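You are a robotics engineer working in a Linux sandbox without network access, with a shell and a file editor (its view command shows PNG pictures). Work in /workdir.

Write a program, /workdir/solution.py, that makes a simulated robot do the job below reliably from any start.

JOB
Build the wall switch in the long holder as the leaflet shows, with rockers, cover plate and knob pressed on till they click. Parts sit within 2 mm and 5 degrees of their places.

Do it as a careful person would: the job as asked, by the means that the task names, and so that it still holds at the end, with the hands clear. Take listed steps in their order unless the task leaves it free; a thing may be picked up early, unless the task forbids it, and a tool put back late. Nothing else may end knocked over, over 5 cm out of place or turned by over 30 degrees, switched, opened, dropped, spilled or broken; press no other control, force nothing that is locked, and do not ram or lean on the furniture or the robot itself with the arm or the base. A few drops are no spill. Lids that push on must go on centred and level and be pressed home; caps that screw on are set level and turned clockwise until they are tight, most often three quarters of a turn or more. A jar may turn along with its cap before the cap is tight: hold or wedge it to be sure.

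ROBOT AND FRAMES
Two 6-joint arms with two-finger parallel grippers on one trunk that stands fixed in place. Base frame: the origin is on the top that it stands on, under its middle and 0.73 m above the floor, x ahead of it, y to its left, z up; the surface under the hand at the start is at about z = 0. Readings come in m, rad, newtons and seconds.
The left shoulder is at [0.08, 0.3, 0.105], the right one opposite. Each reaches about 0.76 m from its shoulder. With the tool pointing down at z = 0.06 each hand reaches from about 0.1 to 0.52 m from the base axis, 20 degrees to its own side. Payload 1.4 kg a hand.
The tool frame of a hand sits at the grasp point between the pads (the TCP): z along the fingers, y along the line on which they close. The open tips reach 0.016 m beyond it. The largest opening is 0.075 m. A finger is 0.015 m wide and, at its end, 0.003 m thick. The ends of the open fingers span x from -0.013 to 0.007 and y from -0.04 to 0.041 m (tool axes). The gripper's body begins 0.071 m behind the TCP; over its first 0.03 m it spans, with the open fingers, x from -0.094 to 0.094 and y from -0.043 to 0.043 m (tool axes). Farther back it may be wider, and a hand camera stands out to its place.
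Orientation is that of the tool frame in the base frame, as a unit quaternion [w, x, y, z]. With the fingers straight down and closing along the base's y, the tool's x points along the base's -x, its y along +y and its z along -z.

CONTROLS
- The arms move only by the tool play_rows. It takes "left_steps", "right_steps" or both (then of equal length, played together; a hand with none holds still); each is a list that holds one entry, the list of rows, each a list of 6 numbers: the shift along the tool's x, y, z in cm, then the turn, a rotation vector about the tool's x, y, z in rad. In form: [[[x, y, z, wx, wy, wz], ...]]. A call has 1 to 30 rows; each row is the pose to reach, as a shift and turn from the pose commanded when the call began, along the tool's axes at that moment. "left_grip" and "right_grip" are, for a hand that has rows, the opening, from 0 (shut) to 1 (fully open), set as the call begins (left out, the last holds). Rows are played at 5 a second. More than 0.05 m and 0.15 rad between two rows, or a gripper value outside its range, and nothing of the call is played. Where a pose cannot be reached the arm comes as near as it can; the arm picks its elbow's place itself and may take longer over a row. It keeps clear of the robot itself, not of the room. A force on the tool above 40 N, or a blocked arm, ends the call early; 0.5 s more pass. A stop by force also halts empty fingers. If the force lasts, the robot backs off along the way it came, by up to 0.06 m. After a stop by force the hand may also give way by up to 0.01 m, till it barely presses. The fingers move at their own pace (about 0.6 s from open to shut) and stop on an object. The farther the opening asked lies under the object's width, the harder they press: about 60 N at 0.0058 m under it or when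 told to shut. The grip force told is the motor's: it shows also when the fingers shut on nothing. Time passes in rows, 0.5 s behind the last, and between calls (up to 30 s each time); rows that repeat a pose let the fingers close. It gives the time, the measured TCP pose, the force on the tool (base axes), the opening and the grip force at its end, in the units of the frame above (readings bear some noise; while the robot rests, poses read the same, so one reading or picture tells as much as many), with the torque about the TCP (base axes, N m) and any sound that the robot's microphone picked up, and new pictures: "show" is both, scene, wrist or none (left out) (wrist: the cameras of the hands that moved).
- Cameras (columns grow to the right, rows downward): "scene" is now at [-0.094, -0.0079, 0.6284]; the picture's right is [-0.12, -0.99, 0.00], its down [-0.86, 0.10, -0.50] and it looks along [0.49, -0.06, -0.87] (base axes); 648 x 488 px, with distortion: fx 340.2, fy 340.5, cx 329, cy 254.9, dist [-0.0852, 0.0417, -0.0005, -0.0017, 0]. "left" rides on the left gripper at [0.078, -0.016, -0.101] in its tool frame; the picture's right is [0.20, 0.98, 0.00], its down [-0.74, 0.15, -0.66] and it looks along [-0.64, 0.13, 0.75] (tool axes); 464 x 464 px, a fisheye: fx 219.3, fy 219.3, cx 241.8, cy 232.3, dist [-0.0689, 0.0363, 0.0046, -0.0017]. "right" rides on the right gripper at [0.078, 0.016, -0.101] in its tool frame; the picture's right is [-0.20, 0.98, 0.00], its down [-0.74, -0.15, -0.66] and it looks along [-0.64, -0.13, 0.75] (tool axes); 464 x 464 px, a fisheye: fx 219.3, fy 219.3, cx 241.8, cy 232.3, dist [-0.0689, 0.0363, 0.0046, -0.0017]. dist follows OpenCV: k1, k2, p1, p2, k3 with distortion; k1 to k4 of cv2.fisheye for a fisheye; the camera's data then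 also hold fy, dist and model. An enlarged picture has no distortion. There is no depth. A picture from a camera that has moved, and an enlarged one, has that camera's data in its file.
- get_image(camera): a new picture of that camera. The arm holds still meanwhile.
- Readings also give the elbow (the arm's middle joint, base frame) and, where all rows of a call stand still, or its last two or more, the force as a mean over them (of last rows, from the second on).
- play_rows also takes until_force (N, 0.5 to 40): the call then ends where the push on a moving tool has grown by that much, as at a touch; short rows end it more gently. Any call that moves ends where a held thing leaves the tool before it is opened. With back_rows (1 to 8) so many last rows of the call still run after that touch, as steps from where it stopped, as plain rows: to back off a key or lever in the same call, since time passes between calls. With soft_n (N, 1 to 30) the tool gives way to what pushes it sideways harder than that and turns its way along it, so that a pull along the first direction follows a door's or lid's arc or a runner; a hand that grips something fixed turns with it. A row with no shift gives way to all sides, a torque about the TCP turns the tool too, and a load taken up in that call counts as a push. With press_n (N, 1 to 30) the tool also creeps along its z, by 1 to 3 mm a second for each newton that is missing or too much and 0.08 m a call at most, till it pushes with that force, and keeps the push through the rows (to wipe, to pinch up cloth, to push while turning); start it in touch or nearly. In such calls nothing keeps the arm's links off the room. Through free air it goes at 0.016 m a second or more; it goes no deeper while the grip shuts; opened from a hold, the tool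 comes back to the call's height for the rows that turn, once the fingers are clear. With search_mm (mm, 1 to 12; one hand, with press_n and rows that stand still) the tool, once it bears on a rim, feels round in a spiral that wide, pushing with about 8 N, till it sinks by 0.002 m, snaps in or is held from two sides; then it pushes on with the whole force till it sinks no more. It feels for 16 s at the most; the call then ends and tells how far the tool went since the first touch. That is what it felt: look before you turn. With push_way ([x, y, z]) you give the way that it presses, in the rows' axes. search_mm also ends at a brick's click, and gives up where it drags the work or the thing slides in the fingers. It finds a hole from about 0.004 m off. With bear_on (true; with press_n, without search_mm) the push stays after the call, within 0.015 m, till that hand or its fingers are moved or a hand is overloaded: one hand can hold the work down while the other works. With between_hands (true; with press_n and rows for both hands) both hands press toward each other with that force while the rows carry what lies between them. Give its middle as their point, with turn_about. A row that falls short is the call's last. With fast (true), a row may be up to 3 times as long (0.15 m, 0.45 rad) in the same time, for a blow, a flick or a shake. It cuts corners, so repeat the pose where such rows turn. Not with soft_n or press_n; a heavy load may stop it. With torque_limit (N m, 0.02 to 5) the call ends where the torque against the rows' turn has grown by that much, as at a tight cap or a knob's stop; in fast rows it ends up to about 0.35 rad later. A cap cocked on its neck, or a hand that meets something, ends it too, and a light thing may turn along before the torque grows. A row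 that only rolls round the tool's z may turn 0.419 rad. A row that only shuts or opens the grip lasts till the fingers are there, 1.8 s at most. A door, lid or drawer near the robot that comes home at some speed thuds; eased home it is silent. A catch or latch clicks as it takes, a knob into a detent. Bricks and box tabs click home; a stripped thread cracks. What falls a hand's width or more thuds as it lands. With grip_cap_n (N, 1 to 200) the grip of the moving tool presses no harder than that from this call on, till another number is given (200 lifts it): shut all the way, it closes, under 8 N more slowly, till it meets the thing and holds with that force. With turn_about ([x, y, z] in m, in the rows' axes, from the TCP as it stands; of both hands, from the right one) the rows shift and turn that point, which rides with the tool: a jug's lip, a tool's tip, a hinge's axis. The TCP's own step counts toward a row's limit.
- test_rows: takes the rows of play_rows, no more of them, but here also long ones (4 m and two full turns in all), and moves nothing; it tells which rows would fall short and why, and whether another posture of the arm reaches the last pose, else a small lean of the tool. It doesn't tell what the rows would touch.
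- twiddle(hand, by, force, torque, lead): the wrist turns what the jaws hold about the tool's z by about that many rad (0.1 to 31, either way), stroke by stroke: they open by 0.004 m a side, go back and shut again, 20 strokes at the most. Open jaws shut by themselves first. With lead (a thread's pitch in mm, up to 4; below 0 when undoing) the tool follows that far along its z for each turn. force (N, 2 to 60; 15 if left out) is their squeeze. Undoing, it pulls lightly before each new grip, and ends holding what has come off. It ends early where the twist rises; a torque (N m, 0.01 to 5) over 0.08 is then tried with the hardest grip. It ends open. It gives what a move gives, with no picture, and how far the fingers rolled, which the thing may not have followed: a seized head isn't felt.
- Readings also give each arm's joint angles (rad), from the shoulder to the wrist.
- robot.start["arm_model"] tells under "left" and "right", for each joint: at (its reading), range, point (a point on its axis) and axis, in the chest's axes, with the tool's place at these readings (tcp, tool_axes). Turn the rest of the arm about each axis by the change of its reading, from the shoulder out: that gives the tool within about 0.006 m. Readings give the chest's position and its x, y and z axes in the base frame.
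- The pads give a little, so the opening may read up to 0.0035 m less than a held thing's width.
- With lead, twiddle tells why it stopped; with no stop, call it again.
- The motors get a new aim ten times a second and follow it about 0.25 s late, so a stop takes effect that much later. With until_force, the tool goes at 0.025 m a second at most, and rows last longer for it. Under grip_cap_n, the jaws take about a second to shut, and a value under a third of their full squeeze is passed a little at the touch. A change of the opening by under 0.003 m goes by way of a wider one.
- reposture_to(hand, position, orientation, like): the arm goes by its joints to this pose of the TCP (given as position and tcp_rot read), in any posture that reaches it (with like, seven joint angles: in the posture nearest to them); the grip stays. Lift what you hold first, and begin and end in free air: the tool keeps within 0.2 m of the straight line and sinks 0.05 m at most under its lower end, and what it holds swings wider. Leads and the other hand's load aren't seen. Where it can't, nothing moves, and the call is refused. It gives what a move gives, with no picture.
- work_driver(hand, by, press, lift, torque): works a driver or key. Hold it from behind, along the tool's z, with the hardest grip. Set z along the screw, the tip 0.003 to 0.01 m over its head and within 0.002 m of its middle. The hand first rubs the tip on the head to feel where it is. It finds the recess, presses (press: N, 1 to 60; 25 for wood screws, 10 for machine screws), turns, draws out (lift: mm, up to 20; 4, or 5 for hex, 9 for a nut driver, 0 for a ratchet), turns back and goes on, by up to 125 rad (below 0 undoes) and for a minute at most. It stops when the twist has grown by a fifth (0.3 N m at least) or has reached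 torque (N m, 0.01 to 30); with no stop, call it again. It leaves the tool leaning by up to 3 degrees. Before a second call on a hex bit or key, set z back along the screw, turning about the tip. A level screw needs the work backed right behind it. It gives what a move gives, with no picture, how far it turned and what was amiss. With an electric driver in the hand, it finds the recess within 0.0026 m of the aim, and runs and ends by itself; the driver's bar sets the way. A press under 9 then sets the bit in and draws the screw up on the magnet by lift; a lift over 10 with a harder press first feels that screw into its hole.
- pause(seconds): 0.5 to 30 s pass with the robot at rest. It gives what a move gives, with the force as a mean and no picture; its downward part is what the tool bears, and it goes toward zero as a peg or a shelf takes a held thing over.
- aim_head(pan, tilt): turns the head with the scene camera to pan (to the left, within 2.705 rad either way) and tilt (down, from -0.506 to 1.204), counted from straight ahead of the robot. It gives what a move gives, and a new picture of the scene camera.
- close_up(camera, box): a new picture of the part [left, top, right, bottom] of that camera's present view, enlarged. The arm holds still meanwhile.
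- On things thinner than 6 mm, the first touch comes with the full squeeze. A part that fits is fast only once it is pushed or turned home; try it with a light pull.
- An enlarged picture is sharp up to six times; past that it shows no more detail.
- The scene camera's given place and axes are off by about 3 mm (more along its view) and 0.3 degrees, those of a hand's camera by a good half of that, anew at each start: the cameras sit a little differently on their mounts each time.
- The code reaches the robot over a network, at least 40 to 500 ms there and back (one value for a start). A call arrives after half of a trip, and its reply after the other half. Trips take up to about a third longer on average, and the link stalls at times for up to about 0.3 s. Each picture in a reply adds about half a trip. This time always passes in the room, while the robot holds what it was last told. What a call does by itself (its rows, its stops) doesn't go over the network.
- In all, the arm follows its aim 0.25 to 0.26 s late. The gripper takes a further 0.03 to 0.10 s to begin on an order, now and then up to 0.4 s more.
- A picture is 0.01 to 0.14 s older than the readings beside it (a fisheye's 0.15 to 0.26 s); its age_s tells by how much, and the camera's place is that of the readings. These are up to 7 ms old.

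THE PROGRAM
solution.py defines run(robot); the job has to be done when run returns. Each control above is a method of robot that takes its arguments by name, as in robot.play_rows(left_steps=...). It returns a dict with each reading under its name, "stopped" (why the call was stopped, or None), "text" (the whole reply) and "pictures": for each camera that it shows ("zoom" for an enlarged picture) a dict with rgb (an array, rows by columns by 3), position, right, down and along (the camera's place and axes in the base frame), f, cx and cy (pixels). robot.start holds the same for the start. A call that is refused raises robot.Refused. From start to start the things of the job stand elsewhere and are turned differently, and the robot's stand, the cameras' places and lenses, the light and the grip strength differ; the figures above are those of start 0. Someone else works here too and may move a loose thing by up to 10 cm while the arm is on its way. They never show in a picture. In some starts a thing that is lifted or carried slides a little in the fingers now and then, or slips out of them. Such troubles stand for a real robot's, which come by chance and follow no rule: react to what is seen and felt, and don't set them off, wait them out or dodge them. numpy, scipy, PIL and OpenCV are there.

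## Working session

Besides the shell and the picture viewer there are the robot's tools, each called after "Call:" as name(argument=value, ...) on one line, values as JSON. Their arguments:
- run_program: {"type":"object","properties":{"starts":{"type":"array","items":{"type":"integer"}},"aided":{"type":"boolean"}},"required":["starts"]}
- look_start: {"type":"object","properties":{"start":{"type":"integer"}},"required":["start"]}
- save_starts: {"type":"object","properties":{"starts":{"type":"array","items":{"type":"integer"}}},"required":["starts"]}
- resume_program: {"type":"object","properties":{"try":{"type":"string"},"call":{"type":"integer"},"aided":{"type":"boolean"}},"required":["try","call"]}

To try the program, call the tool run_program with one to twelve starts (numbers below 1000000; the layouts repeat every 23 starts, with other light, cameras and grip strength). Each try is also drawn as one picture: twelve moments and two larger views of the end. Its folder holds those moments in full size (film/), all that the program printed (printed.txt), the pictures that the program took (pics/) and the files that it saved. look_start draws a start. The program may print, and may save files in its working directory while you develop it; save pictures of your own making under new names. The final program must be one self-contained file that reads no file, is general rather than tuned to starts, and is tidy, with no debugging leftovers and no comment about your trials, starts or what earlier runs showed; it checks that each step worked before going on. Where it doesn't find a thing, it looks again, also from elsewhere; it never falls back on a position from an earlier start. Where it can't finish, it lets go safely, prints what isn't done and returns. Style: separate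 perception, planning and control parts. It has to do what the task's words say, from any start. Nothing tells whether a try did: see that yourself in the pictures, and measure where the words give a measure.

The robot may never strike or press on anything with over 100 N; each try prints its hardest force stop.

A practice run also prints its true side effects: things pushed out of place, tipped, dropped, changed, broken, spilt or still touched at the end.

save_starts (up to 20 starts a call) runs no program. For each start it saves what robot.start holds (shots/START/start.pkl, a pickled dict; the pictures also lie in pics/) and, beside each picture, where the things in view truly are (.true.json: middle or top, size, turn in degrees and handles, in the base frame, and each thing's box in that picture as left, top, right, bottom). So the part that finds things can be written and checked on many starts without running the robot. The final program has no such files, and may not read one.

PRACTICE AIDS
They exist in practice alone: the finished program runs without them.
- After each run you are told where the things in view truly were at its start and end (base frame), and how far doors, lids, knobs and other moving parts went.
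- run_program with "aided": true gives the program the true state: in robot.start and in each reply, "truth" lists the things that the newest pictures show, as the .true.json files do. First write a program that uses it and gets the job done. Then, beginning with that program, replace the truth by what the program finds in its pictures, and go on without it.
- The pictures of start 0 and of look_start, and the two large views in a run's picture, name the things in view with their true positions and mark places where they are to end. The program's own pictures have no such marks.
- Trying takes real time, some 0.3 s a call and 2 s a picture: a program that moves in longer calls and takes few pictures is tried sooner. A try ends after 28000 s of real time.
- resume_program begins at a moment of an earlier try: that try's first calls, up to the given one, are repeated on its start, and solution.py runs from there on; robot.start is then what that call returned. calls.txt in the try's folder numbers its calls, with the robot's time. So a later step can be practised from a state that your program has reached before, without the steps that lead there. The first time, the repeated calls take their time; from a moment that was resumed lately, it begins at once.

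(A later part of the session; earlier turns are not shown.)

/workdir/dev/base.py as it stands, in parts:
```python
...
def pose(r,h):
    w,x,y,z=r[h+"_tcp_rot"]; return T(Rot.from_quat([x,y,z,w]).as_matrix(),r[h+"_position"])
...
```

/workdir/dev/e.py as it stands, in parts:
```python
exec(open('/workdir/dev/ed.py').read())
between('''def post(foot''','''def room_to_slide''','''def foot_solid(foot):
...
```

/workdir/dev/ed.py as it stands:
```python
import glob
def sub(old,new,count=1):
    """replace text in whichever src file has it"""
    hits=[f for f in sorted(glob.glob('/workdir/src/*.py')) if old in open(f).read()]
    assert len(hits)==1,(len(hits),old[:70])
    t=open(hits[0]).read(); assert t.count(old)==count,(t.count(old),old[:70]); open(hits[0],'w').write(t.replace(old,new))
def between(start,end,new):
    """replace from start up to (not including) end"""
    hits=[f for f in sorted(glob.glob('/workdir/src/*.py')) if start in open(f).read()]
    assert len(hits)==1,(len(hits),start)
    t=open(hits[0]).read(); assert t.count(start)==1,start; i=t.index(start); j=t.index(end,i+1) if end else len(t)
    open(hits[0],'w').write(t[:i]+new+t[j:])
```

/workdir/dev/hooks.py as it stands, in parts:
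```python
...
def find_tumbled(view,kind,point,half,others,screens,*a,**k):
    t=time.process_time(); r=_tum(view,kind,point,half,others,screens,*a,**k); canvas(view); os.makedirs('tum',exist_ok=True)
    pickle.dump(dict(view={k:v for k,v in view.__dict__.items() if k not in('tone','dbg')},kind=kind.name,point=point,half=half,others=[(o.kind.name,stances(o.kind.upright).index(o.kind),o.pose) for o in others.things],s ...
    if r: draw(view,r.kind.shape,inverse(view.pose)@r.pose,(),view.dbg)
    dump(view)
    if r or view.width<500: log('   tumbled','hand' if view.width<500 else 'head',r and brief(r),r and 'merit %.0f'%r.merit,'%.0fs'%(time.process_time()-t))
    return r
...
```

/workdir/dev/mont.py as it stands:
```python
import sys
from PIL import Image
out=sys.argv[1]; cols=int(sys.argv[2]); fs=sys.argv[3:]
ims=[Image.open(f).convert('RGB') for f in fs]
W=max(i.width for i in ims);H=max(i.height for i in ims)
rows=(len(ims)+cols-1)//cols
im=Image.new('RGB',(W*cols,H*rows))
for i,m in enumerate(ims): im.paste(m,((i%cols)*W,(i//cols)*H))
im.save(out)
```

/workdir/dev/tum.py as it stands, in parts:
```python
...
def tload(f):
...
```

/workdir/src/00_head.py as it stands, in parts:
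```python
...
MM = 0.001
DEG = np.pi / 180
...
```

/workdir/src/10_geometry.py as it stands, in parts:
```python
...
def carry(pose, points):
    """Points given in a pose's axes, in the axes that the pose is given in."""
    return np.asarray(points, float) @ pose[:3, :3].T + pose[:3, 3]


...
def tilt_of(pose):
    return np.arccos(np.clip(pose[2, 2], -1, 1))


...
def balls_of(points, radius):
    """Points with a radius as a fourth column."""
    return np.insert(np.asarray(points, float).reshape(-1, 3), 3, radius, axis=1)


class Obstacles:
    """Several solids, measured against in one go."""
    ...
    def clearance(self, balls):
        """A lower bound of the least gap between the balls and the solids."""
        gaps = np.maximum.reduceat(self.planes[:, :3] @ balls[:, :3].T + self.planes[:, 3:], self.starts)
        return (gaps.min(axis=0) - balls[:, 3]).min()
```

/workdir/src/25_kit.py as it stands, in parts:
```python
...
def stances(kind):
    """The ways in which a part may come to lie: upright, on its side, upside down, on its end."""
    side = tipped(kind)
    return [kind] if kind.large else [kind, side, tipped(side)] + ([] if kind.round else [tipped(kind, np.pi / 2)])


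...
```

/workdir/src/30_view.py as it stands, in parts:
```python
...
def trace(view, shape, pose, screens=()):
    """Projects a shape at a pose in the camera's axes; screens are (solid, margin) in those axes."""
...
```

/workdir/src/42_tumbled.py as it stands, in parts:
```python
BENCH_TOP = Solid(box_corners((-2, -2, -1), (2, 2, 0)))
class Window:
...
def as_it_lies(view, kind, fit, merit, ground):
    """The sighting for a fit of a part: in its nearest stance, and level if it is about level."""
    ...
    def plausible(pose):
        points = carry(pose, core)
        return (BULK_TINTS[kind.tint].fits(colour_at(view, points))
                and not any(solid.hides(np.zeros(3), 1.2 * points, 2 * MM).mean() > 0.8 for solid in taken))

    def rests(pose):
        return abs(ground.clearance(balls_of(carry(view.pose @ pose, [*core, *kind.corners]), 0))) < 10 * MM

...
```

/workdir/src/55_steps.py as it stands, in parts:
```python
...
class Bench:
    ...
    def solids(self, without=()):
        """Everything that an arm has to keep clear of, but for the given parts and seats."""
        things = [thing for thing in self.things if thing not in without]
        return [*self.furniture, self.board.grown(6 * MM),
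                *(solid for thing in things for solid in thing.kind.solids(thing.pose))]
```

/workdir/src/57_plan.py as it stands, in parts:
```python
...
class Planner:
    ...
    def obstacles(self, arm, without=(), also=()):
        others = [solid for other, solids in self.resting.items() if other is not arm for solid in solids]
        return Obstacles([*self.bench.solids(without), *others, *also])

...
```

View /workdir/runs/034_start111/film.png

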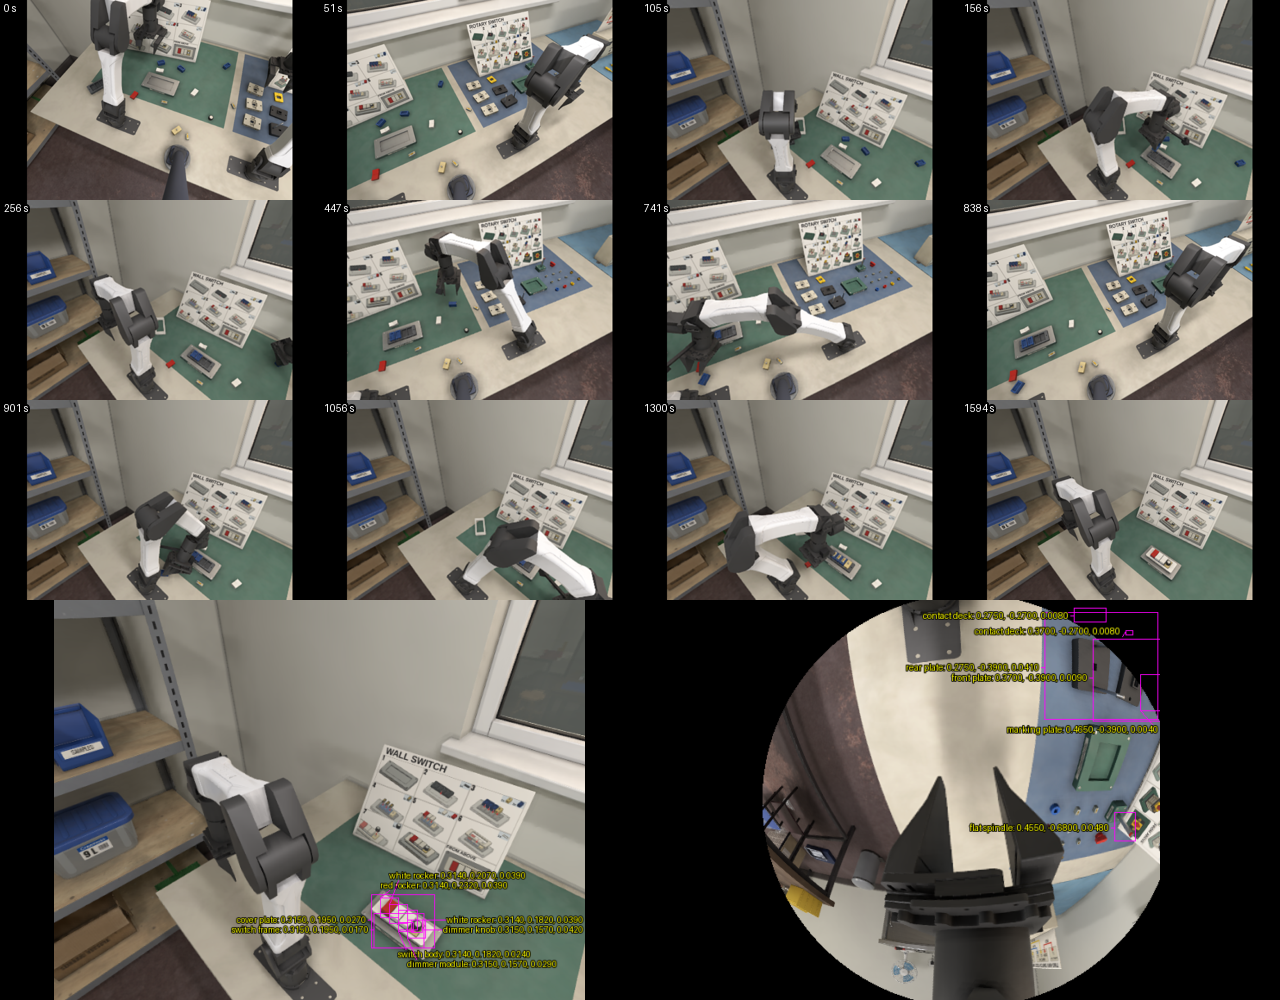

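```bash
cd /workdir && cat src/42_tumbled.py && sed -n 1,60p src/40_detect.py
```

```text
BENCH_TOP = Solid(box_corners((-2, -2, -1), (2, 2, 0)))


class Window:
    """The edges that a picture has in a square round a point, but for those of known things."""

    def __init__(self, view, point, half, cell, known, screens):
        self.view, self.cell = view, cell
        self.centre = carry(inverse(view.pose), point)
        self.distance, self.sight = np.linalg.norm(self.centre), swung(UP, self.centre)
        ticks = np.arange(-half, half, cell)
        self.grid = carry(self.sight, np.insert(np.stack(np.meshgrid(ticks, ticks), axis=-1), 2, self.distance, axis=2))
        pixels, per_cell = view.pixels(self.grid), cell * view.focal[0] / self.distance
        free = view.shows(pixels) & (KDTree(known.pixels).query(pixels)[0] > 1.2 * per_cell)
        for solid, margin in screens:
            free &= ~solid.hides(np.zeros(3), self.grid.reshape(-1, 3), margin).reshape(free.shape)
        tone = view.lookup(cv2.GaussianBlur(view.tone, (0, 0), max(0.3, 0.4 * per_cell)), pixels)
        self.matcher = Matcher(edge_field(tone, 0.8) * free, 12)

    def level_turns(self, kind):
        """For each of a part's stances, its turns in the window's axes when it lies level."""
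        to_window = rigid((self.view.pose @ self.sight)[:3, :3].T)
        for stance in stances(kind):
            yaws = [0.0] if stance.round else np.arange(0, 2 * np.pi, 1.6 * self.cell / kind.radius)
            yield [to_window @ flat(yaw=yaw) @ rigid(stance.upright_axes[:3, :3]) for yaw in yaws]

    def leaning_turns(self, kind):
        """For each side from which a part looks different, its turns in the window's axes."""
        step, rolls = (10 if kind.large else 15) * DEG, np.arange(0, 2 * np.pi, 2.4 * self.cell / kind.radius)
        for polar in np.arange(step / 2, np.pi, step):
            for bearing in np.linspace(0, np.pi, 1 if kind.round else int(np.pi * np.sin(polar) / step) + 1, False):
                turns = [flat(yaw=roll) @ rigid((0, polar, 0)) @ flat(yaw=bearing) for roll in rolls]
                yield [turn for turn in turns
                       if not kind.large or tilt_of(self.view.pose @ self.sight @ turn) < 45 * DEG]

    def scores(self, kind, turn):
        """How well a part with this turn matches, for each cell that its middle may lie in."""
        pose = raised(turn, self.distance) @ rigid(shift=-kind.size * UP / 2)
        places, directions, weights = kind.shape.seen_from(inverse(pose)[:3, 3])
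        places, normals = carry(pose, places), unit((directions @ pose[:3, :3].T)[:, 1::-1] * (1, -1))
        outline = places[:, :2] * self.distance / places[:, 2:] / self.cell
        cells = np.unique(np.rint(outline / 2) @ (1, 1000), return_inverse=True)[1]
        weights = weights / (np.bincount(cells, weights)[cells] + 1)
        scores = self.matcher.scores(outline, normals, weights) * np.sqrt(weights.sum())
        return scores[:len(self.grid), :len(self.grid)]

    def guesses(self, kind, groups):
        """Poses in the camera's axes at which a part may lie with one of these turns, the likeliest first."""
        found = []
        for turns in filter(None, groups):
            scores = np.array([self.scores(kind, turn) for turn in turns])
            for score, r, c in peaks_of(scores.max(axis=0), 16, 3, 0.08):
                pose = raised(turns[scores[:, r, c].argmax()], self.distance) @ rigid(shift=-kind.size * UP / 2)
                found.append((score, swung(self.centre, self.grid[r, c]) @ self.sight @ pose))
        return [pose for _, pose in sorted(found, key=lambda guess: -guess[0])]


def evidence(view, shape, pose, known, screens):
    """Millimetres of a shape's edges that a picture has, less those that it lacks.

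    Edges that merge count once, and those that lie along the trace of known things prove nothing.
    """
    traced = trace(view, shape, pose, screens)
    scale = view.focal[0] * MM / np.linalg.norm(pose[:3, 3])
    crowd = np.maximum(1 - cdist(traced.pixels, traced.pixels) / (2 * scale), 0).sum(axis=1)
    parallel = np.abs(traced.normals @ known.normals.T) > 0.9
    gaps = cdist(traced.pixels, known.pixels).min(axis=1, where=parallel, initial=np.inf) / scale
    votes = np.minimum(2 * edge_hits(view, traced, pose) - 1, np.clip(gaps - 1, 0, 1))
    return float(2 * np.sqrt(traced.weights) / crowd @ votes)


def settled(pose, points, eye, ground, rise):
    """A pose drawn back along the line of sight by a rise, and then moved on till these points meet the ground."""
    points = carry(pose, points)
    ray = unit(points.mean(axis=0) - eye)
    travel = rise / ray[2]
    for _ in range(40):
        gap = ground.clearance(balls_of(points + travel * ray, 0))
        if gap < 0.05 * MM:
            break
        travel += gap
    return rigid(shift=travel * ray) @ pose


def as_it_lies(view, kind, fit, merit, ground):
    """The sighting for a fit of a part: in its nearest stance, and level if it is about level."""
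    spins = [view.pose @ fit.pose @ flat(yaw=yaw * DEG) for yaw in range(0, 360, 4 if kind.round else 180)]
    stance, pose = min(((stance, spin @ inverse(stance.upright_axes)) for stance in stances(kind) for spin in spins),
                       key=lambda option: tilt_of(option[1]))
    part = Sighting(stance, pose, fit.support, merit - min(tilt_of(pose) / DEG, 15))
    if tilt_of(pose) * kind.radius < 4 * MM and (stance.righted or pose[2, 3] < 6 * MM):
        underside = [stance.size * (x, y, 0) for x, y in itertools.product((-0.3, 0, 0.3), repeat=2)]
        level = flat(*part.middle - stance.size * UP / 2, yaw_of(pose))
        part.pose = settled(level, underside, view.pose[:3, 3], ground, 10 * MM)
    return part


def find_tumbled(view, kind, point, half, bench, screens, tries, least):
    """The best sighting of a part within a square round a point, however it lies on the bench; or None."""
    to_camera, corners = inverse(view.pose), kind.shape.solids[0].corners
    core = np.vstack([share * corners + (1 - share) * corners.mean(axis=0) for share in (0.25, 0.5, 0.75)])
    scene = Group((thing.kind.shape, thing.pose) for thing in bench.things)
    known, ground = trace(view, scene, to_camera), Obstacles([BENCH_TOP, *scene.solids])
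    taken = [solid for part in bench.loose if not part.kind.large and not kind.large
             for solid in part.kind.solids(to_camera @ part.pose)]
    screens = [*screens, (bench.board.moved(to_camera), 0.0)]

    def plausible(pose):
        points = carry(pose, core)
        return (BULK_TINTS[kind.tint].fits(colour_at(view, points))
                and not any(solid.hides(np.zeros(3), 1.2 * points, 2 * MM).mean() > 0.8 for solid in taken))

    def rests(pose):
        return abs(ground.clearance(balls_of(carry(view.pose @ pose, [*core, *kind.corners]), 0))) < 10 * MM

    window, found = Window(view, point, half, (2.4 if kind.large else 1.3) * MM, known, screens), []
    blurs = np.geomspace(max(1.5, 1.2 * window.cell * view.focal[0] / window.distance), 0.9, 9)
    for turns, tilt in ((window.level_turns(kind), 1 * DEG), (window.leaning_turns(kind), 12 * DEG)):
        for guess in itertools.islice(filter(plausible, window.guesses(kind, turns)), tries):
            pose = settled(view.pose @ guess, core, view.pose[:3, 3], ground, 70 * MM)
            to_bench = transfer(rigid(pose[:3, :3]))
            sureness = to_bench.T @ sureness_of(5 * MM, 5 * MM, tilt, 12 * DEG) @ to_bench
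            fit = fit_shape(view, kind.shape, to_camera @ pose, sureness, screens=screens, blurs=blurs)
            if fit.support > 0.6 and fit.share > 0.5 and plausible(fit.pose) and rests(fit.pose):
                merit = evidence(view, kind.shape, fit.pose, known, screens)
                found.append(as_it_lies(view, kind, fit, merit, ground))
    return max((part for part in found if part.merit > least * (6 if kind.large else 1)), key=merit_of, default=None)
@dataclass(eq=False)
class Sighting:
    """A loose part that was found."""
    kind: Kind
    pose: np.ndarray
    support: float
    merit: float = 0.0
    failed_grasps: list = field(default_factory=list)

    @property
    def middle(self):
        return carry(self.pose, self.kind.size * UP / 2)

    @property
    def perched(self):
        """Whether it lies on or leans against something."""
        return self.pose[2, 3] > 4 * MM or tilt_of(self.pose) > 2 * DEG


LYING = sureness_of(10 * MM, 2 * MM, 0.5 * DEG, 10 * DEG)


def grounded(view, seen):
    """The level pose on the bench that lies on the line of sight to a pose in the camera's axes."""
    pose, eye = view.pose @ seen, view.pose[:3, 3]
    return flat(*(eye + (pose[:3, 3] - eye) * eye[2] / (eye[2] - pose[2, 3])), yaw_of(pose))


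def colour_at(view, points):
    """The median colour at points given in the camera's axes."""
    return np.median(view.lookup(view.tone, view.pixels(points)[None])[0], axis=0) + 4


def colour_fits(view, kind, pose):
    """Whether the top of an upright part, posed in the camera's axes, has its kind's colour."""
    xs, ys = (np.outer((-1, 1), np.linspace(*kind.patch_mm[k:k + 2], 4)).ravel() for k in (0, 2))
    return kind.tint.fits(colour_at(view, carry(pose, np.array([(x, y, kind.face_mm) for x in xs for y in ys]) * MM)))


class TopView:
    """A picture redrawn as seen from straight above, in which top faces keep their outlines."""

    HEIGHT = 13 * MM

    def __init__(self, view, middle, half, cell):
        self.view, self.cell = view, cell
        ticks = np.arange(-half, half, cell)
        grid = np.stack(np.meshgrid(middle[0] + ticks, middle[1] + ticks), axis=-1)
        pixels = view.pixels(carry(inverse(view.pose), np.insert(grid, 2, self.HEIGHT, axis=2)))
        shown = view.shows(pixels)
        x, y, width, height = cv2.boundingRect(shown.astype(np.uint8))
        crop = np.s_[y:y + max(height, 2), x:x + max(width, 2)]
        self.grid, self.shown = grid[crop], shown[crop]
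        per_cell = cell * view.focal[0] / np.linalg.norm(view.pose[:3, 3] - (*middle[:2], 0))
        tone = view.lookup(cv2.GaussianBlur(view.tone, (0, 0), max(0.3, 0.45 * per_cell)), pixels[crop])
        self.matcher = Matcher(edge_field(tone, 0.8) * self.shown, 24)

    def guesses(self, kind, count, least):
        """Level poses at which a kind's top face may lie, the likeliest first."""
        eye, face = self.view.pose[:3, 3], kind.face_mm * MM
```

```bash
cd /workdir && python dev/mont.py dev/m.png 3 runs/034_start111/dbg/{130,134,185,190,192,198}.jpg; sed -n '/^198 /,/^213 /p' runs/034_start111/log.txt | cut -c1-200
```

```text
198 766.4    tumbled hand body 152,292 z9 t13 0.95 merit 197 8s
198 766.4    tumbled hand body 152,292 z9 t13 0.95 merit 197 7s
199 766.4   locate [0.99] miss [-3.  -2.7 63.8  0.5  2.1  0.1] moved [-0.3 -0.1 -0. ] jump [-0.1  0.5 -0.  -0.2 -0.1 -0.3]
201 785.6   locate [0.98] miss [ 0.8 -1.2 25.7  0.5  0.7  0.1] moved [0.3 0.  0. ] jump [-0.2  0.3  0.3 -0.1 -0.1 -0.1]
203 788.8   locate [0.98] miss [-0.9 -1.2  2.2  0.2  1.8 -0.1] moved [ 0.3 -0.1 -0.1] jump [ 0.3  0.5 -0.4 -0.2 -0.  -0.3]
205 791.8   locate [0.94] miss [-2.3 -0.6  0.3 -0.1  1.3  0.3] moved [ 0.4 -0.1 -0.1] jump [ 0.1  0.3 -0.2 -0.1 -0.  -0.1]
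207 795.0   locate [0.95] miss [ 0.  -0.2  2.1 -0.2 -1.8  0.1] moved [ 0.1 -0.4 -0.1] jump [-0.2 -0.1 -0.1  0.1  0.   0.2]
209 798.1   locate [0.98] miss [-0.9  0.3  2.7  0.3  1.5 -0.2] moved [0.1 0.2 0.3] jump [ 0.2  0.3 -0.2 -0.1 -0.  -0.1]
211 801.2   locate [0.94] miss [-1.6 -0.9  1.5 -0.1  1.1  0.6] moved [ 0.2  0.3 -0.2] jump [ 0.3  0.2 -0.2 -0.1  0.  -0.1]
213 804.8 !! SETBACK in fetch : the switch body is not in the fingers []
```

View /workdir/dev/m.png

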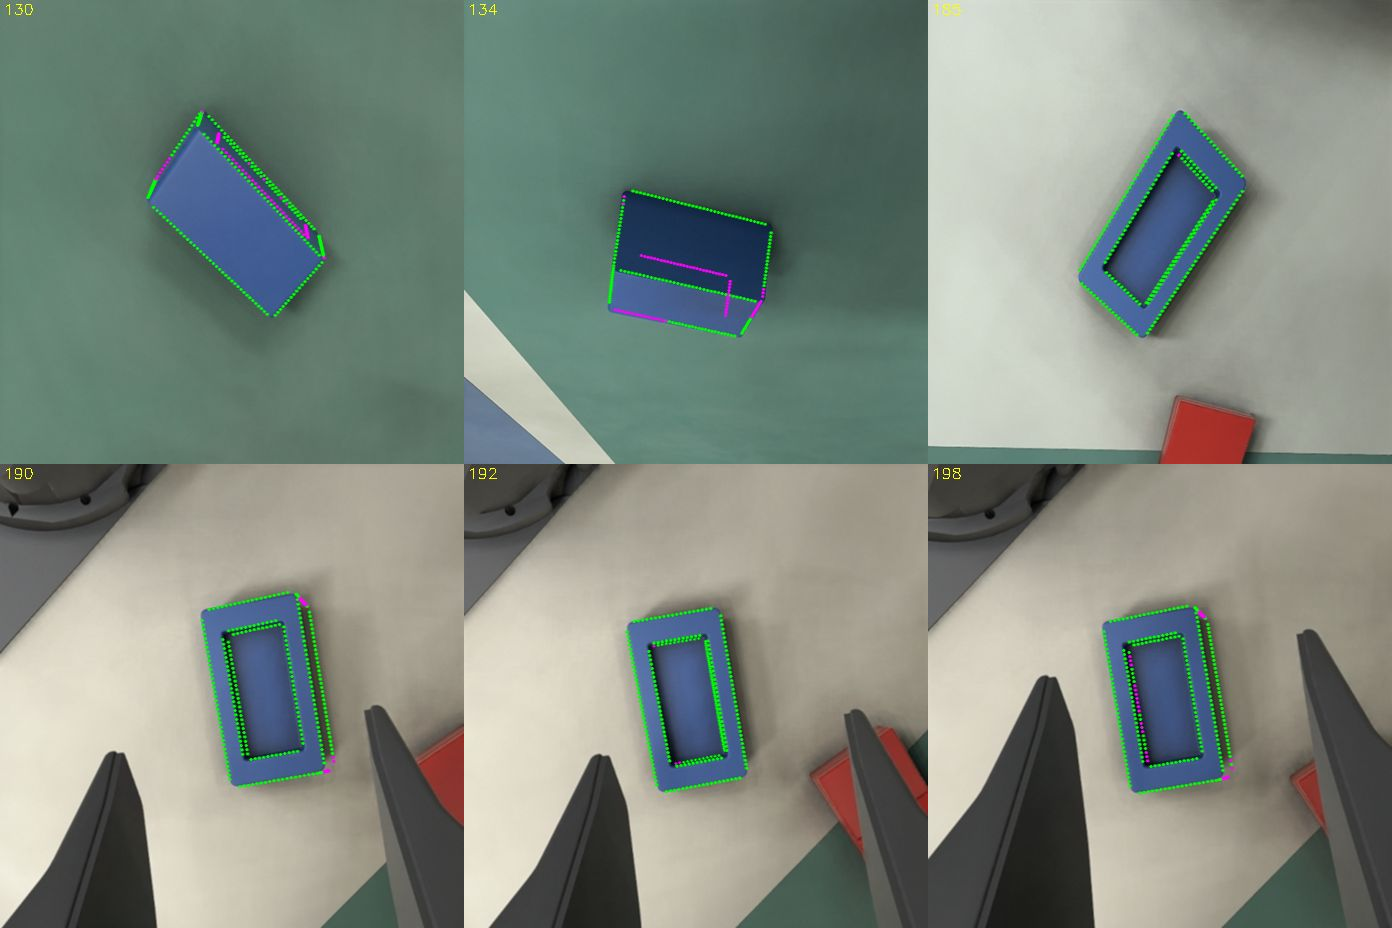

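```bash
cd /workdir && grep -l "tum/" dev/*.py; ls runs/*/tum | wc -l; for f in $(grep -l "tum/" dev/t*.py | tail -2); do echo "== $f"; cat $f; done
```

```text
dev/hooks.py
dev/t29.py
dev/tum.py
1583
== dev/t29.py
exec(open('/workdir/dev/tum.py').read())
ims=[]
for s,n in ((0,533),(6,325),(50,370),(2,333),(48,199),(39,298)):
    best=[]
    for f in sorted(glob.glob(f'/workdir/runs/022_start{s}/tum/*.pkl')):
        if n<int(f[-7:-4])<n+45:
            d=tload(f)
            if d['T']: best.append((np.linalg.norm((d['T'][0]['centre']-d['point'])[:2]),f,d))
    print(s,[(round(b[0],3),b[1][-7:-4]) for b in best],best and [(t['centre'],t['tilt']) for t in best[0][2]['T']])
    if best: ims.append(min(best,key=lambda b:b[0])[2]['view'].rgb)
sheet(ims,3,size=(330,440))
== dev/tum.py
"""data set of fallen-part searches"""
exec(open('/workdir/dev/sd.py').read())
import os,time
class Up(pickle.Unpickler):
    def persistent_load(s,i): return None if i=='spy' else eval(i[1:])
TUM=sorted(glob.glob('/workdir/runs/02?_*/tum/*.pkl'))
def tload(f):
    d=load(f); run=f[:f.index('/tum/')]; n=int(f[-7:-4]); d['kind']=k=KINDS[d['kind']]
    m=max(x for x in (int(os.path.basename(s)[:-4]) for s in glob.glob(run+'/state/*.pkl')) if x<n)
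    d['bench']=b=Up(open(f'{run}/state/{m}.pkl','rb')).load().bench
    keep=[p for p in b.loose if p.kind.upright is not k]+[Sighting(stances(KINDS[a])[s],P,1) for a,s,P in d['others'] if a==k.name and not any(np.allclose(P,x.pose,atol=.002) for x in b.filled)]
    b.loose=keep; d['cam']='hand' if d['view'].width<500 else 'head'; v=d['view']
    T=[t for t in d['truth'] if t['name']==k.name and not any(o.kind.upright is k and np.linalg.norm(carry(o.pose,o.kind.size*UP/2)-t['centre'])<(.0085 if o in b.filled else .02) for o in b.filled+b.loose)]
    d['T']=[t for t in T if np.linalg.norm(np.cross(unit(d['point']-v.pose[:3,3]),t['centre']-v.pose[:3,3]))<1.2*d['half']-k.radius*.7]; d['allT']=T
    d['name']=f[14:17]+'_'+f[23:-4].replace('/tum','')
    return d
def is_true(d,mid):
    e=d['view'].pose[:3,3]; return any(np.linalg.norm(np.cross(unit(mid-e),t['centre']-e))<.014 for t in d['allT'])
```

```bash
cd /workdir && export OMP_NUM_THREADS=1 OPENBLAS_NUM_THREADS=1 && grep -h "tumbled hand.* z[0-9]" runs/02[2-6]_*/log.txt runs/034*/log.txt -H | awk -F'[/: ]+' '{print $2,$4,$8,$9,$10,$11,$12,$14}' | sort -u -k1,2 | head -70; cat dev/sd.py | head -20
```

```text
022_start0 163 body end 184,-12,-114 z17 t34 merit
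022_start0 281 slider inv 313,-1,38 z33 t0 merit
022_start0 286 slider inv 313,-1,38 z33 t0 merit
022_start0 574 plate 494,-105 z25 t36 0.82 208
022_start1 131 body inv 144,57,52 z10 t24 merit
022_start1 183 module inv 307,49,87 z23 t0 merit
022_start1 186 module 309,49 z23 t1 0.99 126
022_start1 235 slider 303,98 z29 t10 0.97 105
022_start1 238 slider 301,99 z32 t2 0.97 96
022_start1 465 plate 360,195 z9 t16 1.00 787
022_start1 468 plate 362,195 z11 t15 0.98 607
022_start2 368 slider side 443,36,-166 z11 t19 merit
022_start35 100 body side 259,-155,72 z22 t0 merit
022_start35 103 body 259,-140 z5 t23 0.76 84
022_start35 148 body side 585,-199,57 z18 t26 merit
022_start35 366 red 280,-139 z18 t20 0.91 120
022_start35 369 red 280,-139 z18 t19 0.92 110
022_start35 455 plate 198,-92 z6 t24 0.71 183
022_start35 458 plate 186,-106 z33 t34 0.73 168
022_start35 476 plate 186,-109 z34 t30 0.73 181
022_start35 492 plate 195,-104 z21 t37 0.80 301
022_start35 495 plate 187,-108 z34 t29 0.76 201
022_start39 112 body side 325,163,-146 z16 t0 merit
022_start39 115 body side 339,179,-149 z2 t40 merit
022_start39 249 module side 293,75,52 z10 t0 merit
022_start39 253 module side 296,69,52 z10 t0 merit
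022_start4 105 body 323,146 z10 t29 0.95 225
022_start4 108 body 323,147 z8 t25 0.89 184
022_start4 231 module 205,-23 z4 t13 0.77 66
022_start4 53 frame 220,90 z10 t0 0.98 844
022_start4 56 frame 221,92 z10 t0 0.96 775
022_start48 243 slider side 442,56,15 z11 t28 merit
022_start49 185 module 350,-132 z10 t0 0.94 139
022_start49 187 module 351,-135 z10 t0 0.95 130
022_start49 457 plate 380,38 z12 t18 0.97 577
022_start49 460 plate 379,38 z10 t17 0.97 534
022_start49 53 frame 294,23 z17 t0 0.97 719
022_start49 56 frame 293,23 z17 t1 0.96 698
022_start49 651 knob 321,-56 z34 t9 0.94 59
022_start49 655 knob 322,-57 z34 t8 0.98 82
022_start5 148 body side 183,200,84 z5 t12 merit
022_start5 151 body side 180,198,82 z10 t11 merit
022_start5 176 body side 179,200,82 z2 t15 merit
022_start5 218 body 332,-102 z8 t6 0.73 101
022_start5 96 frame 294,218 z16 t1 0.96 827
022_start5 99 frame 294,218 z16 t1 0.98 765
022_start50 388 plate 365,57 z27 t40 0.80 333
022_start6 524 plate 347,126 z30 t40 0.97 569
023_start61 64 frame 271,229 z16 t1 0.98 771
023_start61 67 frame 271,229 z16 t0 0.95 736
023_start61 91 frame 303,222 z17 t0 0.96 790
023_start61 94 frame 304,222 z16 t1 0.91 619
023_start71 60 frame 288,-126 z16 t0 0.96 699
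023_start71 63 frame 289,-126 z16 t0 0.96 688
034_start111 190 body 151,293 z9 t12 0.96 211
034_start111 192 body 148,289 z6 t4 0.99 196
034_start111 194 body 148,291 z7 t4 1.00 194
034_start111 196 body 148,291 z6 t4 0.99 195
034_start111 198 body 152,292 z9 t13 0.95 197
"""stance data set"""
import glob,pickle,sys
src='\n\n'.join(open(f).read() for f in sorted(glob.glob('/workdir/src/*.py'))); exec(src)
KINDS={k.name:k for k in (FRAME,BODY,DIMMER,SLIDER,RED_ROCKER,WHITE_ROCKER,COVER,KNOB)}
def load(f):
    d=pickle.load(open(f,'rb')); v=View.__new__(View); v.__dict__.update(d['view']); v.tone=cv2.GaussianBlur(v.rgb.astype(np.float32),(0,0),0.7)
    d['view']=v; d['screens']=[(Solid(np.zeros((1,3)),p),m) for p,m in d['screens']]; d['file']=f; return d
FILES=sorted(glob.glob('/workdir/runs/02?_*/data/*.pkl'))
def sheet(ims,cols,path='/workdir/dev/m.png',size=None):
    h,w=size or ims[0].shape[:2]; ims=[cv2.resize(i,(w,h),interpolation=cv2.INTER_AREA) for i in ims]; ims+=[np.zeros_like(ims[0])]*(-len(ims)%cols)
    cv2.imwrite(path,np.vstack([np.hstack(ims[i:i+cols]) for i in range(0,len(ims),cols)])[...,::-1])
def draw(view,shape,pose,screens,img):
    t=trace(view,shape,pose,screens)
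    if len(t.index):
        for p,b in zip(t.pixels,match_edges(view,t,1.0)[1]): cv2.circle(img,(int(round(p[0]*8)),int(round(p[1]*8))),6,(0,255,0) if b>0.5 else (255,0,255),-1,cv2.LINE_AA,3)
    return img
def crop(view,kind,pose,text,screens=()):
    im=draw(view,kind.shape,pose,screens,view.rgb.copy()); m=carry(pose,kind.size*UP/2); c=view.pixels(m); n=int(2.6*max(kind.radius,.018)*view.focal[0]/m[2])
    im=cv2.resize(cv2.getRectSubPix(im,(n,n),tuple(map(float,c))),(190,190),interpolation=cv2.INTER_AREA)
    return cv2.putText(im,text,(2,12),0,.4,(255,255,0))
```

```bash
cd /workdir && export OMP_NUM_THREADS=1 OPENBLAS_NUM_THREADS=1 && python - <<'E'
exec(open('dev/ed.py').read())
sub('''def as_it_lies(view, kind, fit, merit, ground):
    """The sighting for a fit of a part: in its nearest stance, and level if it is about level."""
''','''def as_it_lies(view, kind, fit, merit, ground, alone):
    """The sighting for a fit of a part: in its nearest stance, and level if it is about level.

    A part that lies alone has nothing to lean on, and so is taken for level more readily.
    """
''')
sub('''    if tilt_of(pose) * kind.radius < 4 * MM and (stance.righted or pose[2, 3] < 6 * MM):
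''','''    if tilt_of(pose) * kind.radius < (8 if alone else 4) * MM and (alone or stance.righted or pose[2, 3] < 6 * MM):
''')
sub('''    known, ground = trace(view, scene, to_camera), Obstacles([BENCH_TOP, *scene.solids])
''','''    known, props, ground = trace(view, scene, to_camera), Obstacles(scene.solids), Obstacles([BENCH_TOP, *scene.solids])
''')
sub('''    def rests(pose):
        return abs(ground.clearance(balls_of(carry(view.pose @ pose, [*core, *kind.corners]), 0))) < 10 * MM
''','''    def gap(pose, obstacles):
        return abs(obstacles.clearance(balls_of(carry(view.pose @ pose, [*core, *kind.corners, *kind.footprint]), 0)))
''')
sub('''plausible(fit.pose) and rests(fit.pose):''','''plausible(fit.pose) and gap(fit.pose, ground) < 10 * MM:''')
sub('''found.append(as_it_lies(view, kind, fit, merit, ground))''','''found.append(as_it_lies(view, kind, fit, merit, ground, alone=gap(fit.pose, props) > 12 * MM))''')
E
cat > dev/t58.py <<'E'
exec(open('/workdir/dev/tum.py').read())
import subprocess,re
rows=subprocess.run('grep -H "tumbled hand.* z[0-9]" /workdir/runs/02[2-6]_*/log.txt /workdir/runs/034*/log.txt',shell=True,capture_output=True,text=True).stdout.strip().split('\n')
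C={}
for r in rows:
    run,rest=r.split('/log.txt:'); C[run,int(rest.split()[0])]=rest.split('hand ')[1]
for (run,n),old in list(C.items())[int(sys.argv[1])::2]:
    d=tload(f'{run}/tum/{n:03d}.pkl')
    r=find_tumbled(d['view'],d['kind'],d['point'],d['half'],d['bench'],d['screens'],300,35)
    print(run[14:],n,old[:-4],'=>',r and f"{stances(r.kind.upright).index(r.kind)} z{r.pose[2,3]*1000:.0f} t{tilt_of(r.pose)/DEG:.0f} m{r.merit:.0f}",[(t['centre'][2],t['tilt']) for t in d['T']],flush=True)
E
(python dev/t58.py 0 > /tmp/a.txt 2>&1 &); python dev/t58.py 1 > /tmp/b.txt 2>&1; sleep 20; cat /tmp/a.txt /tmp/b.txt | sort
```

```text
022_start0 163 body/end 184,-12,-114 z17 t34 0.77 merit 5 => 1 z0 t0 m143 [(0.011, 90)]
022_start0 281 slider/inv 313,-1,38 z33 t0 1.00 merit 8 => 2 z33 t0 m82 [(0.039, 180)]
022_start0 286 slider/inv 313,-1,38 z33 t0 1.00 merit 5 => 2 z33 t0 m53 [(0.039, 180)]
022_start0 574 plate 494,-105 z25 t36 0.82 merit 20 => None []
022_start1 131 body/inv 144,57,52 z10 t24 0.68 merit 4 => 0 z0 t0 m249 [(0.01, 0)]
022_start1 183 module 309,49 z22 t1 0.99 merit 15 => 0 z22 t1 m155 [(0.038, 0)]
022_start1 186 module 309,49 z23 t1 0.99 merit 12 => 0 z23 t1 m126 [(0.038, 0)]
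022_start1 235 slider 301,99 z32 t1 0.96 merit 12 => 0 z32 t1 m126 [(0.039, 0)]
022_start1 238 slider 301,99 z32 t2 0.97 merit 9 => 0 z32 t1 m97 [(0.039, 0)]
022_start1 465 plate 360,195 z9 t16 1.00 merit 78 => 0 z9 t16 m788 [(0.014, 16)]
022_start1 468 plate 362,194 z11 t15 0.99 merit 60 => 0 z11 t15 m607 [(0.014, 16)]
022_start2 368 slider 431,33 z13 t32 0.75 merit 3 => None []
022_start35 100 body 258,-156 z22 t0 0.98 merit 26 => 0 z22 t0 m257 [(0.033, 0)]
022_start35 103 body 258,-156 z23 t2 0.99 merit 21 => 0 z23 t1 m213 [(0.033, 0)]
022_start35 148 body/side 585,-199,57 z18 t26 0.73 merit 4 => 0 z0 t0 m225 [(0.01, 0)]
022_start35 366 red 280,-139 z18 t20 0.91 merit 12 => 0 z18 t20 m120 [(0.026, 19)]
022_start35 369 red 280,-139 z18 t19 0.93 merit 11 => 0 z18 t19 m114 [(0.026, 19)]
022_start35 455 plate 185,-106 z33 t37 0.84 merit 40 => 0 z33 t37 m431 [(0.037, 35)]
022_start35 458 plate 186,-106 z33 t34 0.73 merit 16 => None [(0.037, 35)]
022_start35 476 plate 186,-109 z34 t30 0.73 merit 18 => None [(0.038, 31)]
022_start35 492 plate 186,-108 z34 t33 0.92 merit 55 => 0 z34 t33 m562 [(0.038, 31)]
022_start35 495 plate 187,-108 z34 t29 0.76 merit 20 => None [(0.038, 31)]
022_start39 112 body 325,159 z22 t1 0.98 merit 27 => 0 z22 t1 m278 [(0.033, 0)]
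022_start39 115 body 325,159 z23 t1 1.00 merit 25 => 0 z23 t1 m253 [(0.033, 0)]
022_start39 249 module/side 293,75,52 z10 t0 0.81 merit 6 => 1 z11 t0 m98 [(0.011, 90)]
022_start39 253 module/side 296,69,52 z10 t0 0.93 merit 9 => 1 z9 t0 m94 [(0.011, 90)]
022_start4 105 body 323,146 z10 t29 0.95 merit 22 => 0 z10 t29 m224 [(0.019, 29)]
022_start4 108 body 322,147 z11 t29 0.98 merit 23 => 0 z11 t29 m243 [(0.019, 29)]
022_start4 231 module 205,-23 z4 t13 0.77 merit 6 => 1 z0 t0 m143 [(0.011, 90)]
022_start4 53 frame 220,90 z10 t0 0.98 merit 83 => 0 z11 t0 m846 [(0.006, 0)]
022_start4 56 frame 221,92 z10 t0 0.96 merit 77 => 0 z11 t0 m780 [(0.006, 0)]
022_start48 243 slider/side 442,56,15 z11 t28 0.75 merit 3 => None []
022_start49 185 module 350,-132 z10 t0 0.94 merit 13 => 0 z9 t0 m134 [(0.015, 0)]
022_start49 187 module 351,-135 z10 t0 0.95 merit 13 => 0 z10 t0 m130 [(0.015, 0)]
022_start49 457 plate 380,38 z12 t18 0.97 merit 57 => 0 z11 t18 m577 [(0.015, 17)]
022_start49 460 plate 380,38 z10 t17 0.97 merit 53 => 0 z10 t17 m535 [(0.015, 17)]
022_start49 53 frame 294,23 z17 t0 0.97 merit 71 => 0 z17 t1 m718 [(0.022, 0)]
022_start49 56 frame 293,23 z17 t1 0.96 merit 70 => 0 z17 t1 m707 [(0.022, 0)]
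022_start49 651 knob 321,-56 z35 t9 0.94 merit 5 => 0 z35 t9 m59 [(0.04, 8)]
022_start49 655 knob 322,-57 z34 t8 0.99 merit 8 => 0 z34 t8 m82 [(0.04, 8)]
022_start5 148 body/side 183,200,84 z5 t12 0.77 merit 10 => 1 z0 t0 m100 [(0.011, 90)]
022_start5 151 body/side 180,198,82 z10 t11 0.95 merit 7 => 1 z0 t0 m101 [(0.011, 90)]
022_start5 176 body/side 179,200,82 z2 t15 0.92 merit 7 => 1 z0 t0 m100 [(0.011, 90)]
022_start5 218 body 332,-102 z8 t6 0.73 merit 10 => 0 z0 t0 m251 [(0.01, 0)]
022_start5 96 frame 294,218 z16 t1 0.96 merit 82 => 0 z17 t1 m829 [(0.022, 0)]
022_start5 99 frame 294,218 z16 t1 0.98 merit 76 => 0 z16 t1 m765 [(0.022, 0)]
022_start50 388 plate 365,57 z27 t40 0.91 merit 47 => 0 z27 t40 m331 [(0.031, 39)]
022_start6 524 plate 344,124 z33 t35 0.80 merit 31 => 0 z30 t41 m571 [(0.033, 40)]
023_start61 64 frame 271,229 z16 t2 0.98 merit 771 => 0 z16 t2 m771 []
023_start61 67 frame 271,229 z16 t0 0.95 merit 736 => 0 z16 t0 m736 []
023_start61 91 frame 303,222 z17 t0 0.96 merit 790 => 0 z17 t0 m790 []
023_start61 94 frame 304,222 z16 t1 0.91 merit 619 => 0 z16 t1 m619 []
023_start71 60 frame 288,-126 z16 t0 0.95 merit 695 => 0 z16 t0 m695 []
023_start71 63 frame 289,-126 z16 t0 0.96 merit 689 => 0 z16 t0 m689 []
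034_start111 190 body 151,293 z10 t12 0.97 merit 21 => 0 z10 t12 m212 []
034_start111 192 body 147,290 z6 t3 1.00 merit 19 => 0 z0 t0 m198 []
034_start111 194 body 152,293 z10 t14 0.96 merit 20 => 0 z10 t14 m206 []
034_start111 196 body 148,291 z6 t4 1.00 merit 19 => 0 z0 t0 m197 []
034_start111 198 body 152,292 z9 t13 0.95 merit 19 => 0 z9 t13 m197 []
```

```bash
cd /workdir && export OMP_NUM_THREADS=1 OPENBLAS_NUM_THREADS=1 && grep -n "class Obstacles" -A28 src/*.py | cut -d- -f3- ; cat > dev/t59.py <<'E'
exec(open('/workdir/dev/tum.py').read())
for run,n in (('034_start111',190),('022_start4',53),('022_start49',185),('022_start39',249)):
    d=tload(f'/workdir/runs/{run}/tum/{n:03d}.pkl')
    r=find_tumbled(d['view'],d['kind'],d['point'],d['half'],d['bench'],d['screens'],300,35)
    pts=carry(r.pose,[*r.kind.corners,*r.kind.footprint])
    print(run,n,r.pose[:3,3],r.kind.radius,sorted((round(Obstacles(t.kind.solids(t.pose)).clearance(balls_of(pts,0))*1000),t.kind.name,(t.pose[:2,3]*1000).round().tolist()) for t in d['bench'].things)[:2])
E
python dev/t59.py
```

```text
src/10_geometry.py:126:class Obstacles:
    """Several solids, measured against in one go."""

    def __init__(self, solids):
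        self.planes = np.concatenate([solid.planes for solid in solids])
        self.starts = np.cumsum([0] + [len(solid.planes) for solid in solids[:-1]])

    def clearance(self, balls):
        """A lower bound of the least gap between the balls and the solids."""
        gaps = np.maximum.reduceat(self.planes[:, :3] @ balls[:, :3].T + self.planes[:, 3:], self.starts)
        return (gaps.min(axis=0) - balls[:, 3]).min()
034_start111 190 [0.15141053 0.29256837 0.00954155] 0.022825424421026655 [(11, 'red rocker', [205.0, 291.0]), (92, 'holder', [313.0, 195.0])]
022_start4 53 [0.21997629 0.08971193 0.01065377] 0.06854195795277518 [(1, 'red rocker', [199.0, 58.0]), (18, 'holder', [317.0, 48.0])]
022_start49 185 [ 0.35078805 -0.13184832  0.009246  ] 0.022825424421026655 [(-1, 'contact slider', [353.0, -146.0]), (18, 'holder', [319.0, -6.0])]
022_start39 249 [0.29356578 0.07531245 0.01060178] 0.02470323865407125 [(2, 'contact slider', [283.0, 63.0]), (6, 'holder', [317.0, 192.0])]
```

```bash
cd /workdir && export OMP_NUM_THREADS=1 OPENBLAS_NUM_THREADS=1 && python - <<'E'
exec(open('dev/ed.py').read())
sub("alone=gap(fit.pose, props) > 12 * MM","alone=gap(fit.pose, props) > 8 * MM")
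E
grep -v "watch\|locate\|CONFIRM\|PUSH\|find \[" runs/034_start119/log.txt | cut -c1-200 | sed -n 7,50p; for s in 105 106 107 108 109 110 112 113 114 125; do echo == $s; grep -c "PUSH.*False" runs/034_start$s/log.txt; grep "   #" runs/034_start$s/log.txt | grep -v "heard\|pressing" | cut -c1-170; done
```

```text
24 18.4 HEAD SCAN 13 ['plate 380,263 1.00', 'frame 140,172 0.93', 'body 37,-176 0.99', 'body 261,164 0.98', 'body 266,-110 0.98', 'red 198,48 0.89', 'module 146,-23 0.88', 'knob 466,-271 0.91', 'whi 4
24 18.4 SEARCHED 13 missing []
24 18.4 == 1 switch frame
24 18.4 LEG left frame 140,172 0.93 turn 0 lean -0 cant 0 open 70 cost 0.0 0.2s
26 48.4 wake left err [-3.9 -5.4  0.8  1.3 -0.3 -0. ] [0.96]
34 62.9   got 53.2 hold [ 0.6 -0.   0.1 -0.   0.1  0. ] err [-1.5 -6.4 -0.4  1.1  0.  -0.1]
36 66.5   bring [0.42, 0.96] hold [-4.3  0.2  0.2  0.5 29.7 -0.1]
36 66.5 !! SETBACK in insert : the switch frame has shifted too far in the fingers []
37 68.9   park  [180. 180.   0.  -0.  -0.  60.] lean -30
39 79.7   bring [0.97] hold [-4.3  0.2  0.2  0.3 29.7 -0. ]
44 87.9   set down []
44 87.9 LEG left frame 183,183 1.00 turn 0 lean -0 cant 0 open 70 cost 0.0 0.2s
52 101.5   got 53.4 hold [ 0.7 -0.   0.2  0.  -0.3 -0. ] err [-6.   1.4  0.6  0.1 -1.3 -0.1]
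53 103.4    # stopped in row 7 (left hand): the held thing left the tool; the commanded pose is now the measured one stopped in row 7 (left hand): the held thing left the tool; the commanded pose is n
54 104.8 !! SETBACK in bring : the left arm was stopped: stopped in row 7 (left hand): the held thing left the tool; the commanded pose is now the measured one []
59 116.8    tumbled head frame 201,136 0.99 merit 942 16s
60 116.8    tumbled head frame 201,135 0.99 merit 951 17s
61 116.8    tumbled head frame 201,136 1.00 merit 801 15s
62 116.8    tumbled head frame 201,135 1.00 merit 944 16s
63 116.8    tumbled head frame 201,135 1.00 merit 944 16s
64 116.8    tumbled head frame 201,135 1.00 merit 837 16s
65 116.8    tumbled head frame 201,135 1.00 merit 814 16s
66 116.8    tumbled head frame 201,135 0.99 merit 692 15s
67 116.8    tumbled head frame 201,135 0.99 merit 494 8s
69 257.4    tumbled hand frame 201,137 0.97 merit 842 16s
69 257.4    tumbled hand frame 201,137 0.97 merit 850 17s
69 257.4 HUNTED ['frame 201,137 0.97'] truth []
69 257.4 LEG left frame 201,137 0.97 turn 0 lean -0 cant 0 open 70 cost 0.0 0.1s
71 291.3    tumbled hand frame 203,139 0.93 merit 676 17s
71 291.3    tumbled hand frame 203,139 0.93 merit 670 18s
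78 330.2   got 53.3 hold [ 0.6 -0.   0.3 -0.  -0.2  0. ] err [-6.4 -1.3  0.6  0.6 -1.1 -0. ]
80 333.0   bring [0.93] hold [ 0.3  0.1  0.6 -0.  -0.2 -0.3]
93 349.6 == 2 switch body
93 349.6 LEG left body 261,164 0.98 turn 0 lean -0 cant 0 open 56 cost 0.0 0.3s
101 364.2   got 39.2 hold [ 0.7 -0.   0.9  0.   0.   0. ] err [-6.4  5.3  0.1 -0.6 -1.1  0.1]
103 367.4   bring [0.95] hold [ 0.7 -0.   0.8 -0.1  0.2  0. ]
114 381.7 == 3 switch body
114 381.7 LEG left body 266,-110 0.98 turn -0 lean 8 cant 0 open 56 cost 0.6 0.2s
122 395.1   got 39.3 hold [ 1.  -0.  -0.7  0.  -0.2  0. ] err [-5.9 -3.7  2.2  0.6 -0.6  0. ]
124 398.2   bring [0.93] hold [ 0.8  0.1 -0.5  0.1 -0.   0.2]
133 410.1 == 4 switch body
133 410.1 LEG left plate 380,263 1.00 turn 0 lean -0 cant 0 open 75 cost 3.5 RELAY [ 180. -100. -150.] 35.5s
141 454.0   got 59.1 hold [ 0.7 -0.  -0.6 -0.  -0.5  0. ] err [-3.8 -7.6 -0.3  0.9 -0.5  0. ]
143 458.8   bring [0.94] hold [ 0.4  0.3 -0.6  0.1 -0.6 -0.1]
== 105
0
== 106
1
== 107
0
== 108
0
== 109
0
== 110
1
== 112
0
== 113
0
192 351.9    #  right hand out of reach, approached as far as the arm can: row 15 (row 15: joint 4 at its end (1 is at the shoulder); short by 0.011 m and 0.035 rad)
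== 114
1
== 125
3
```

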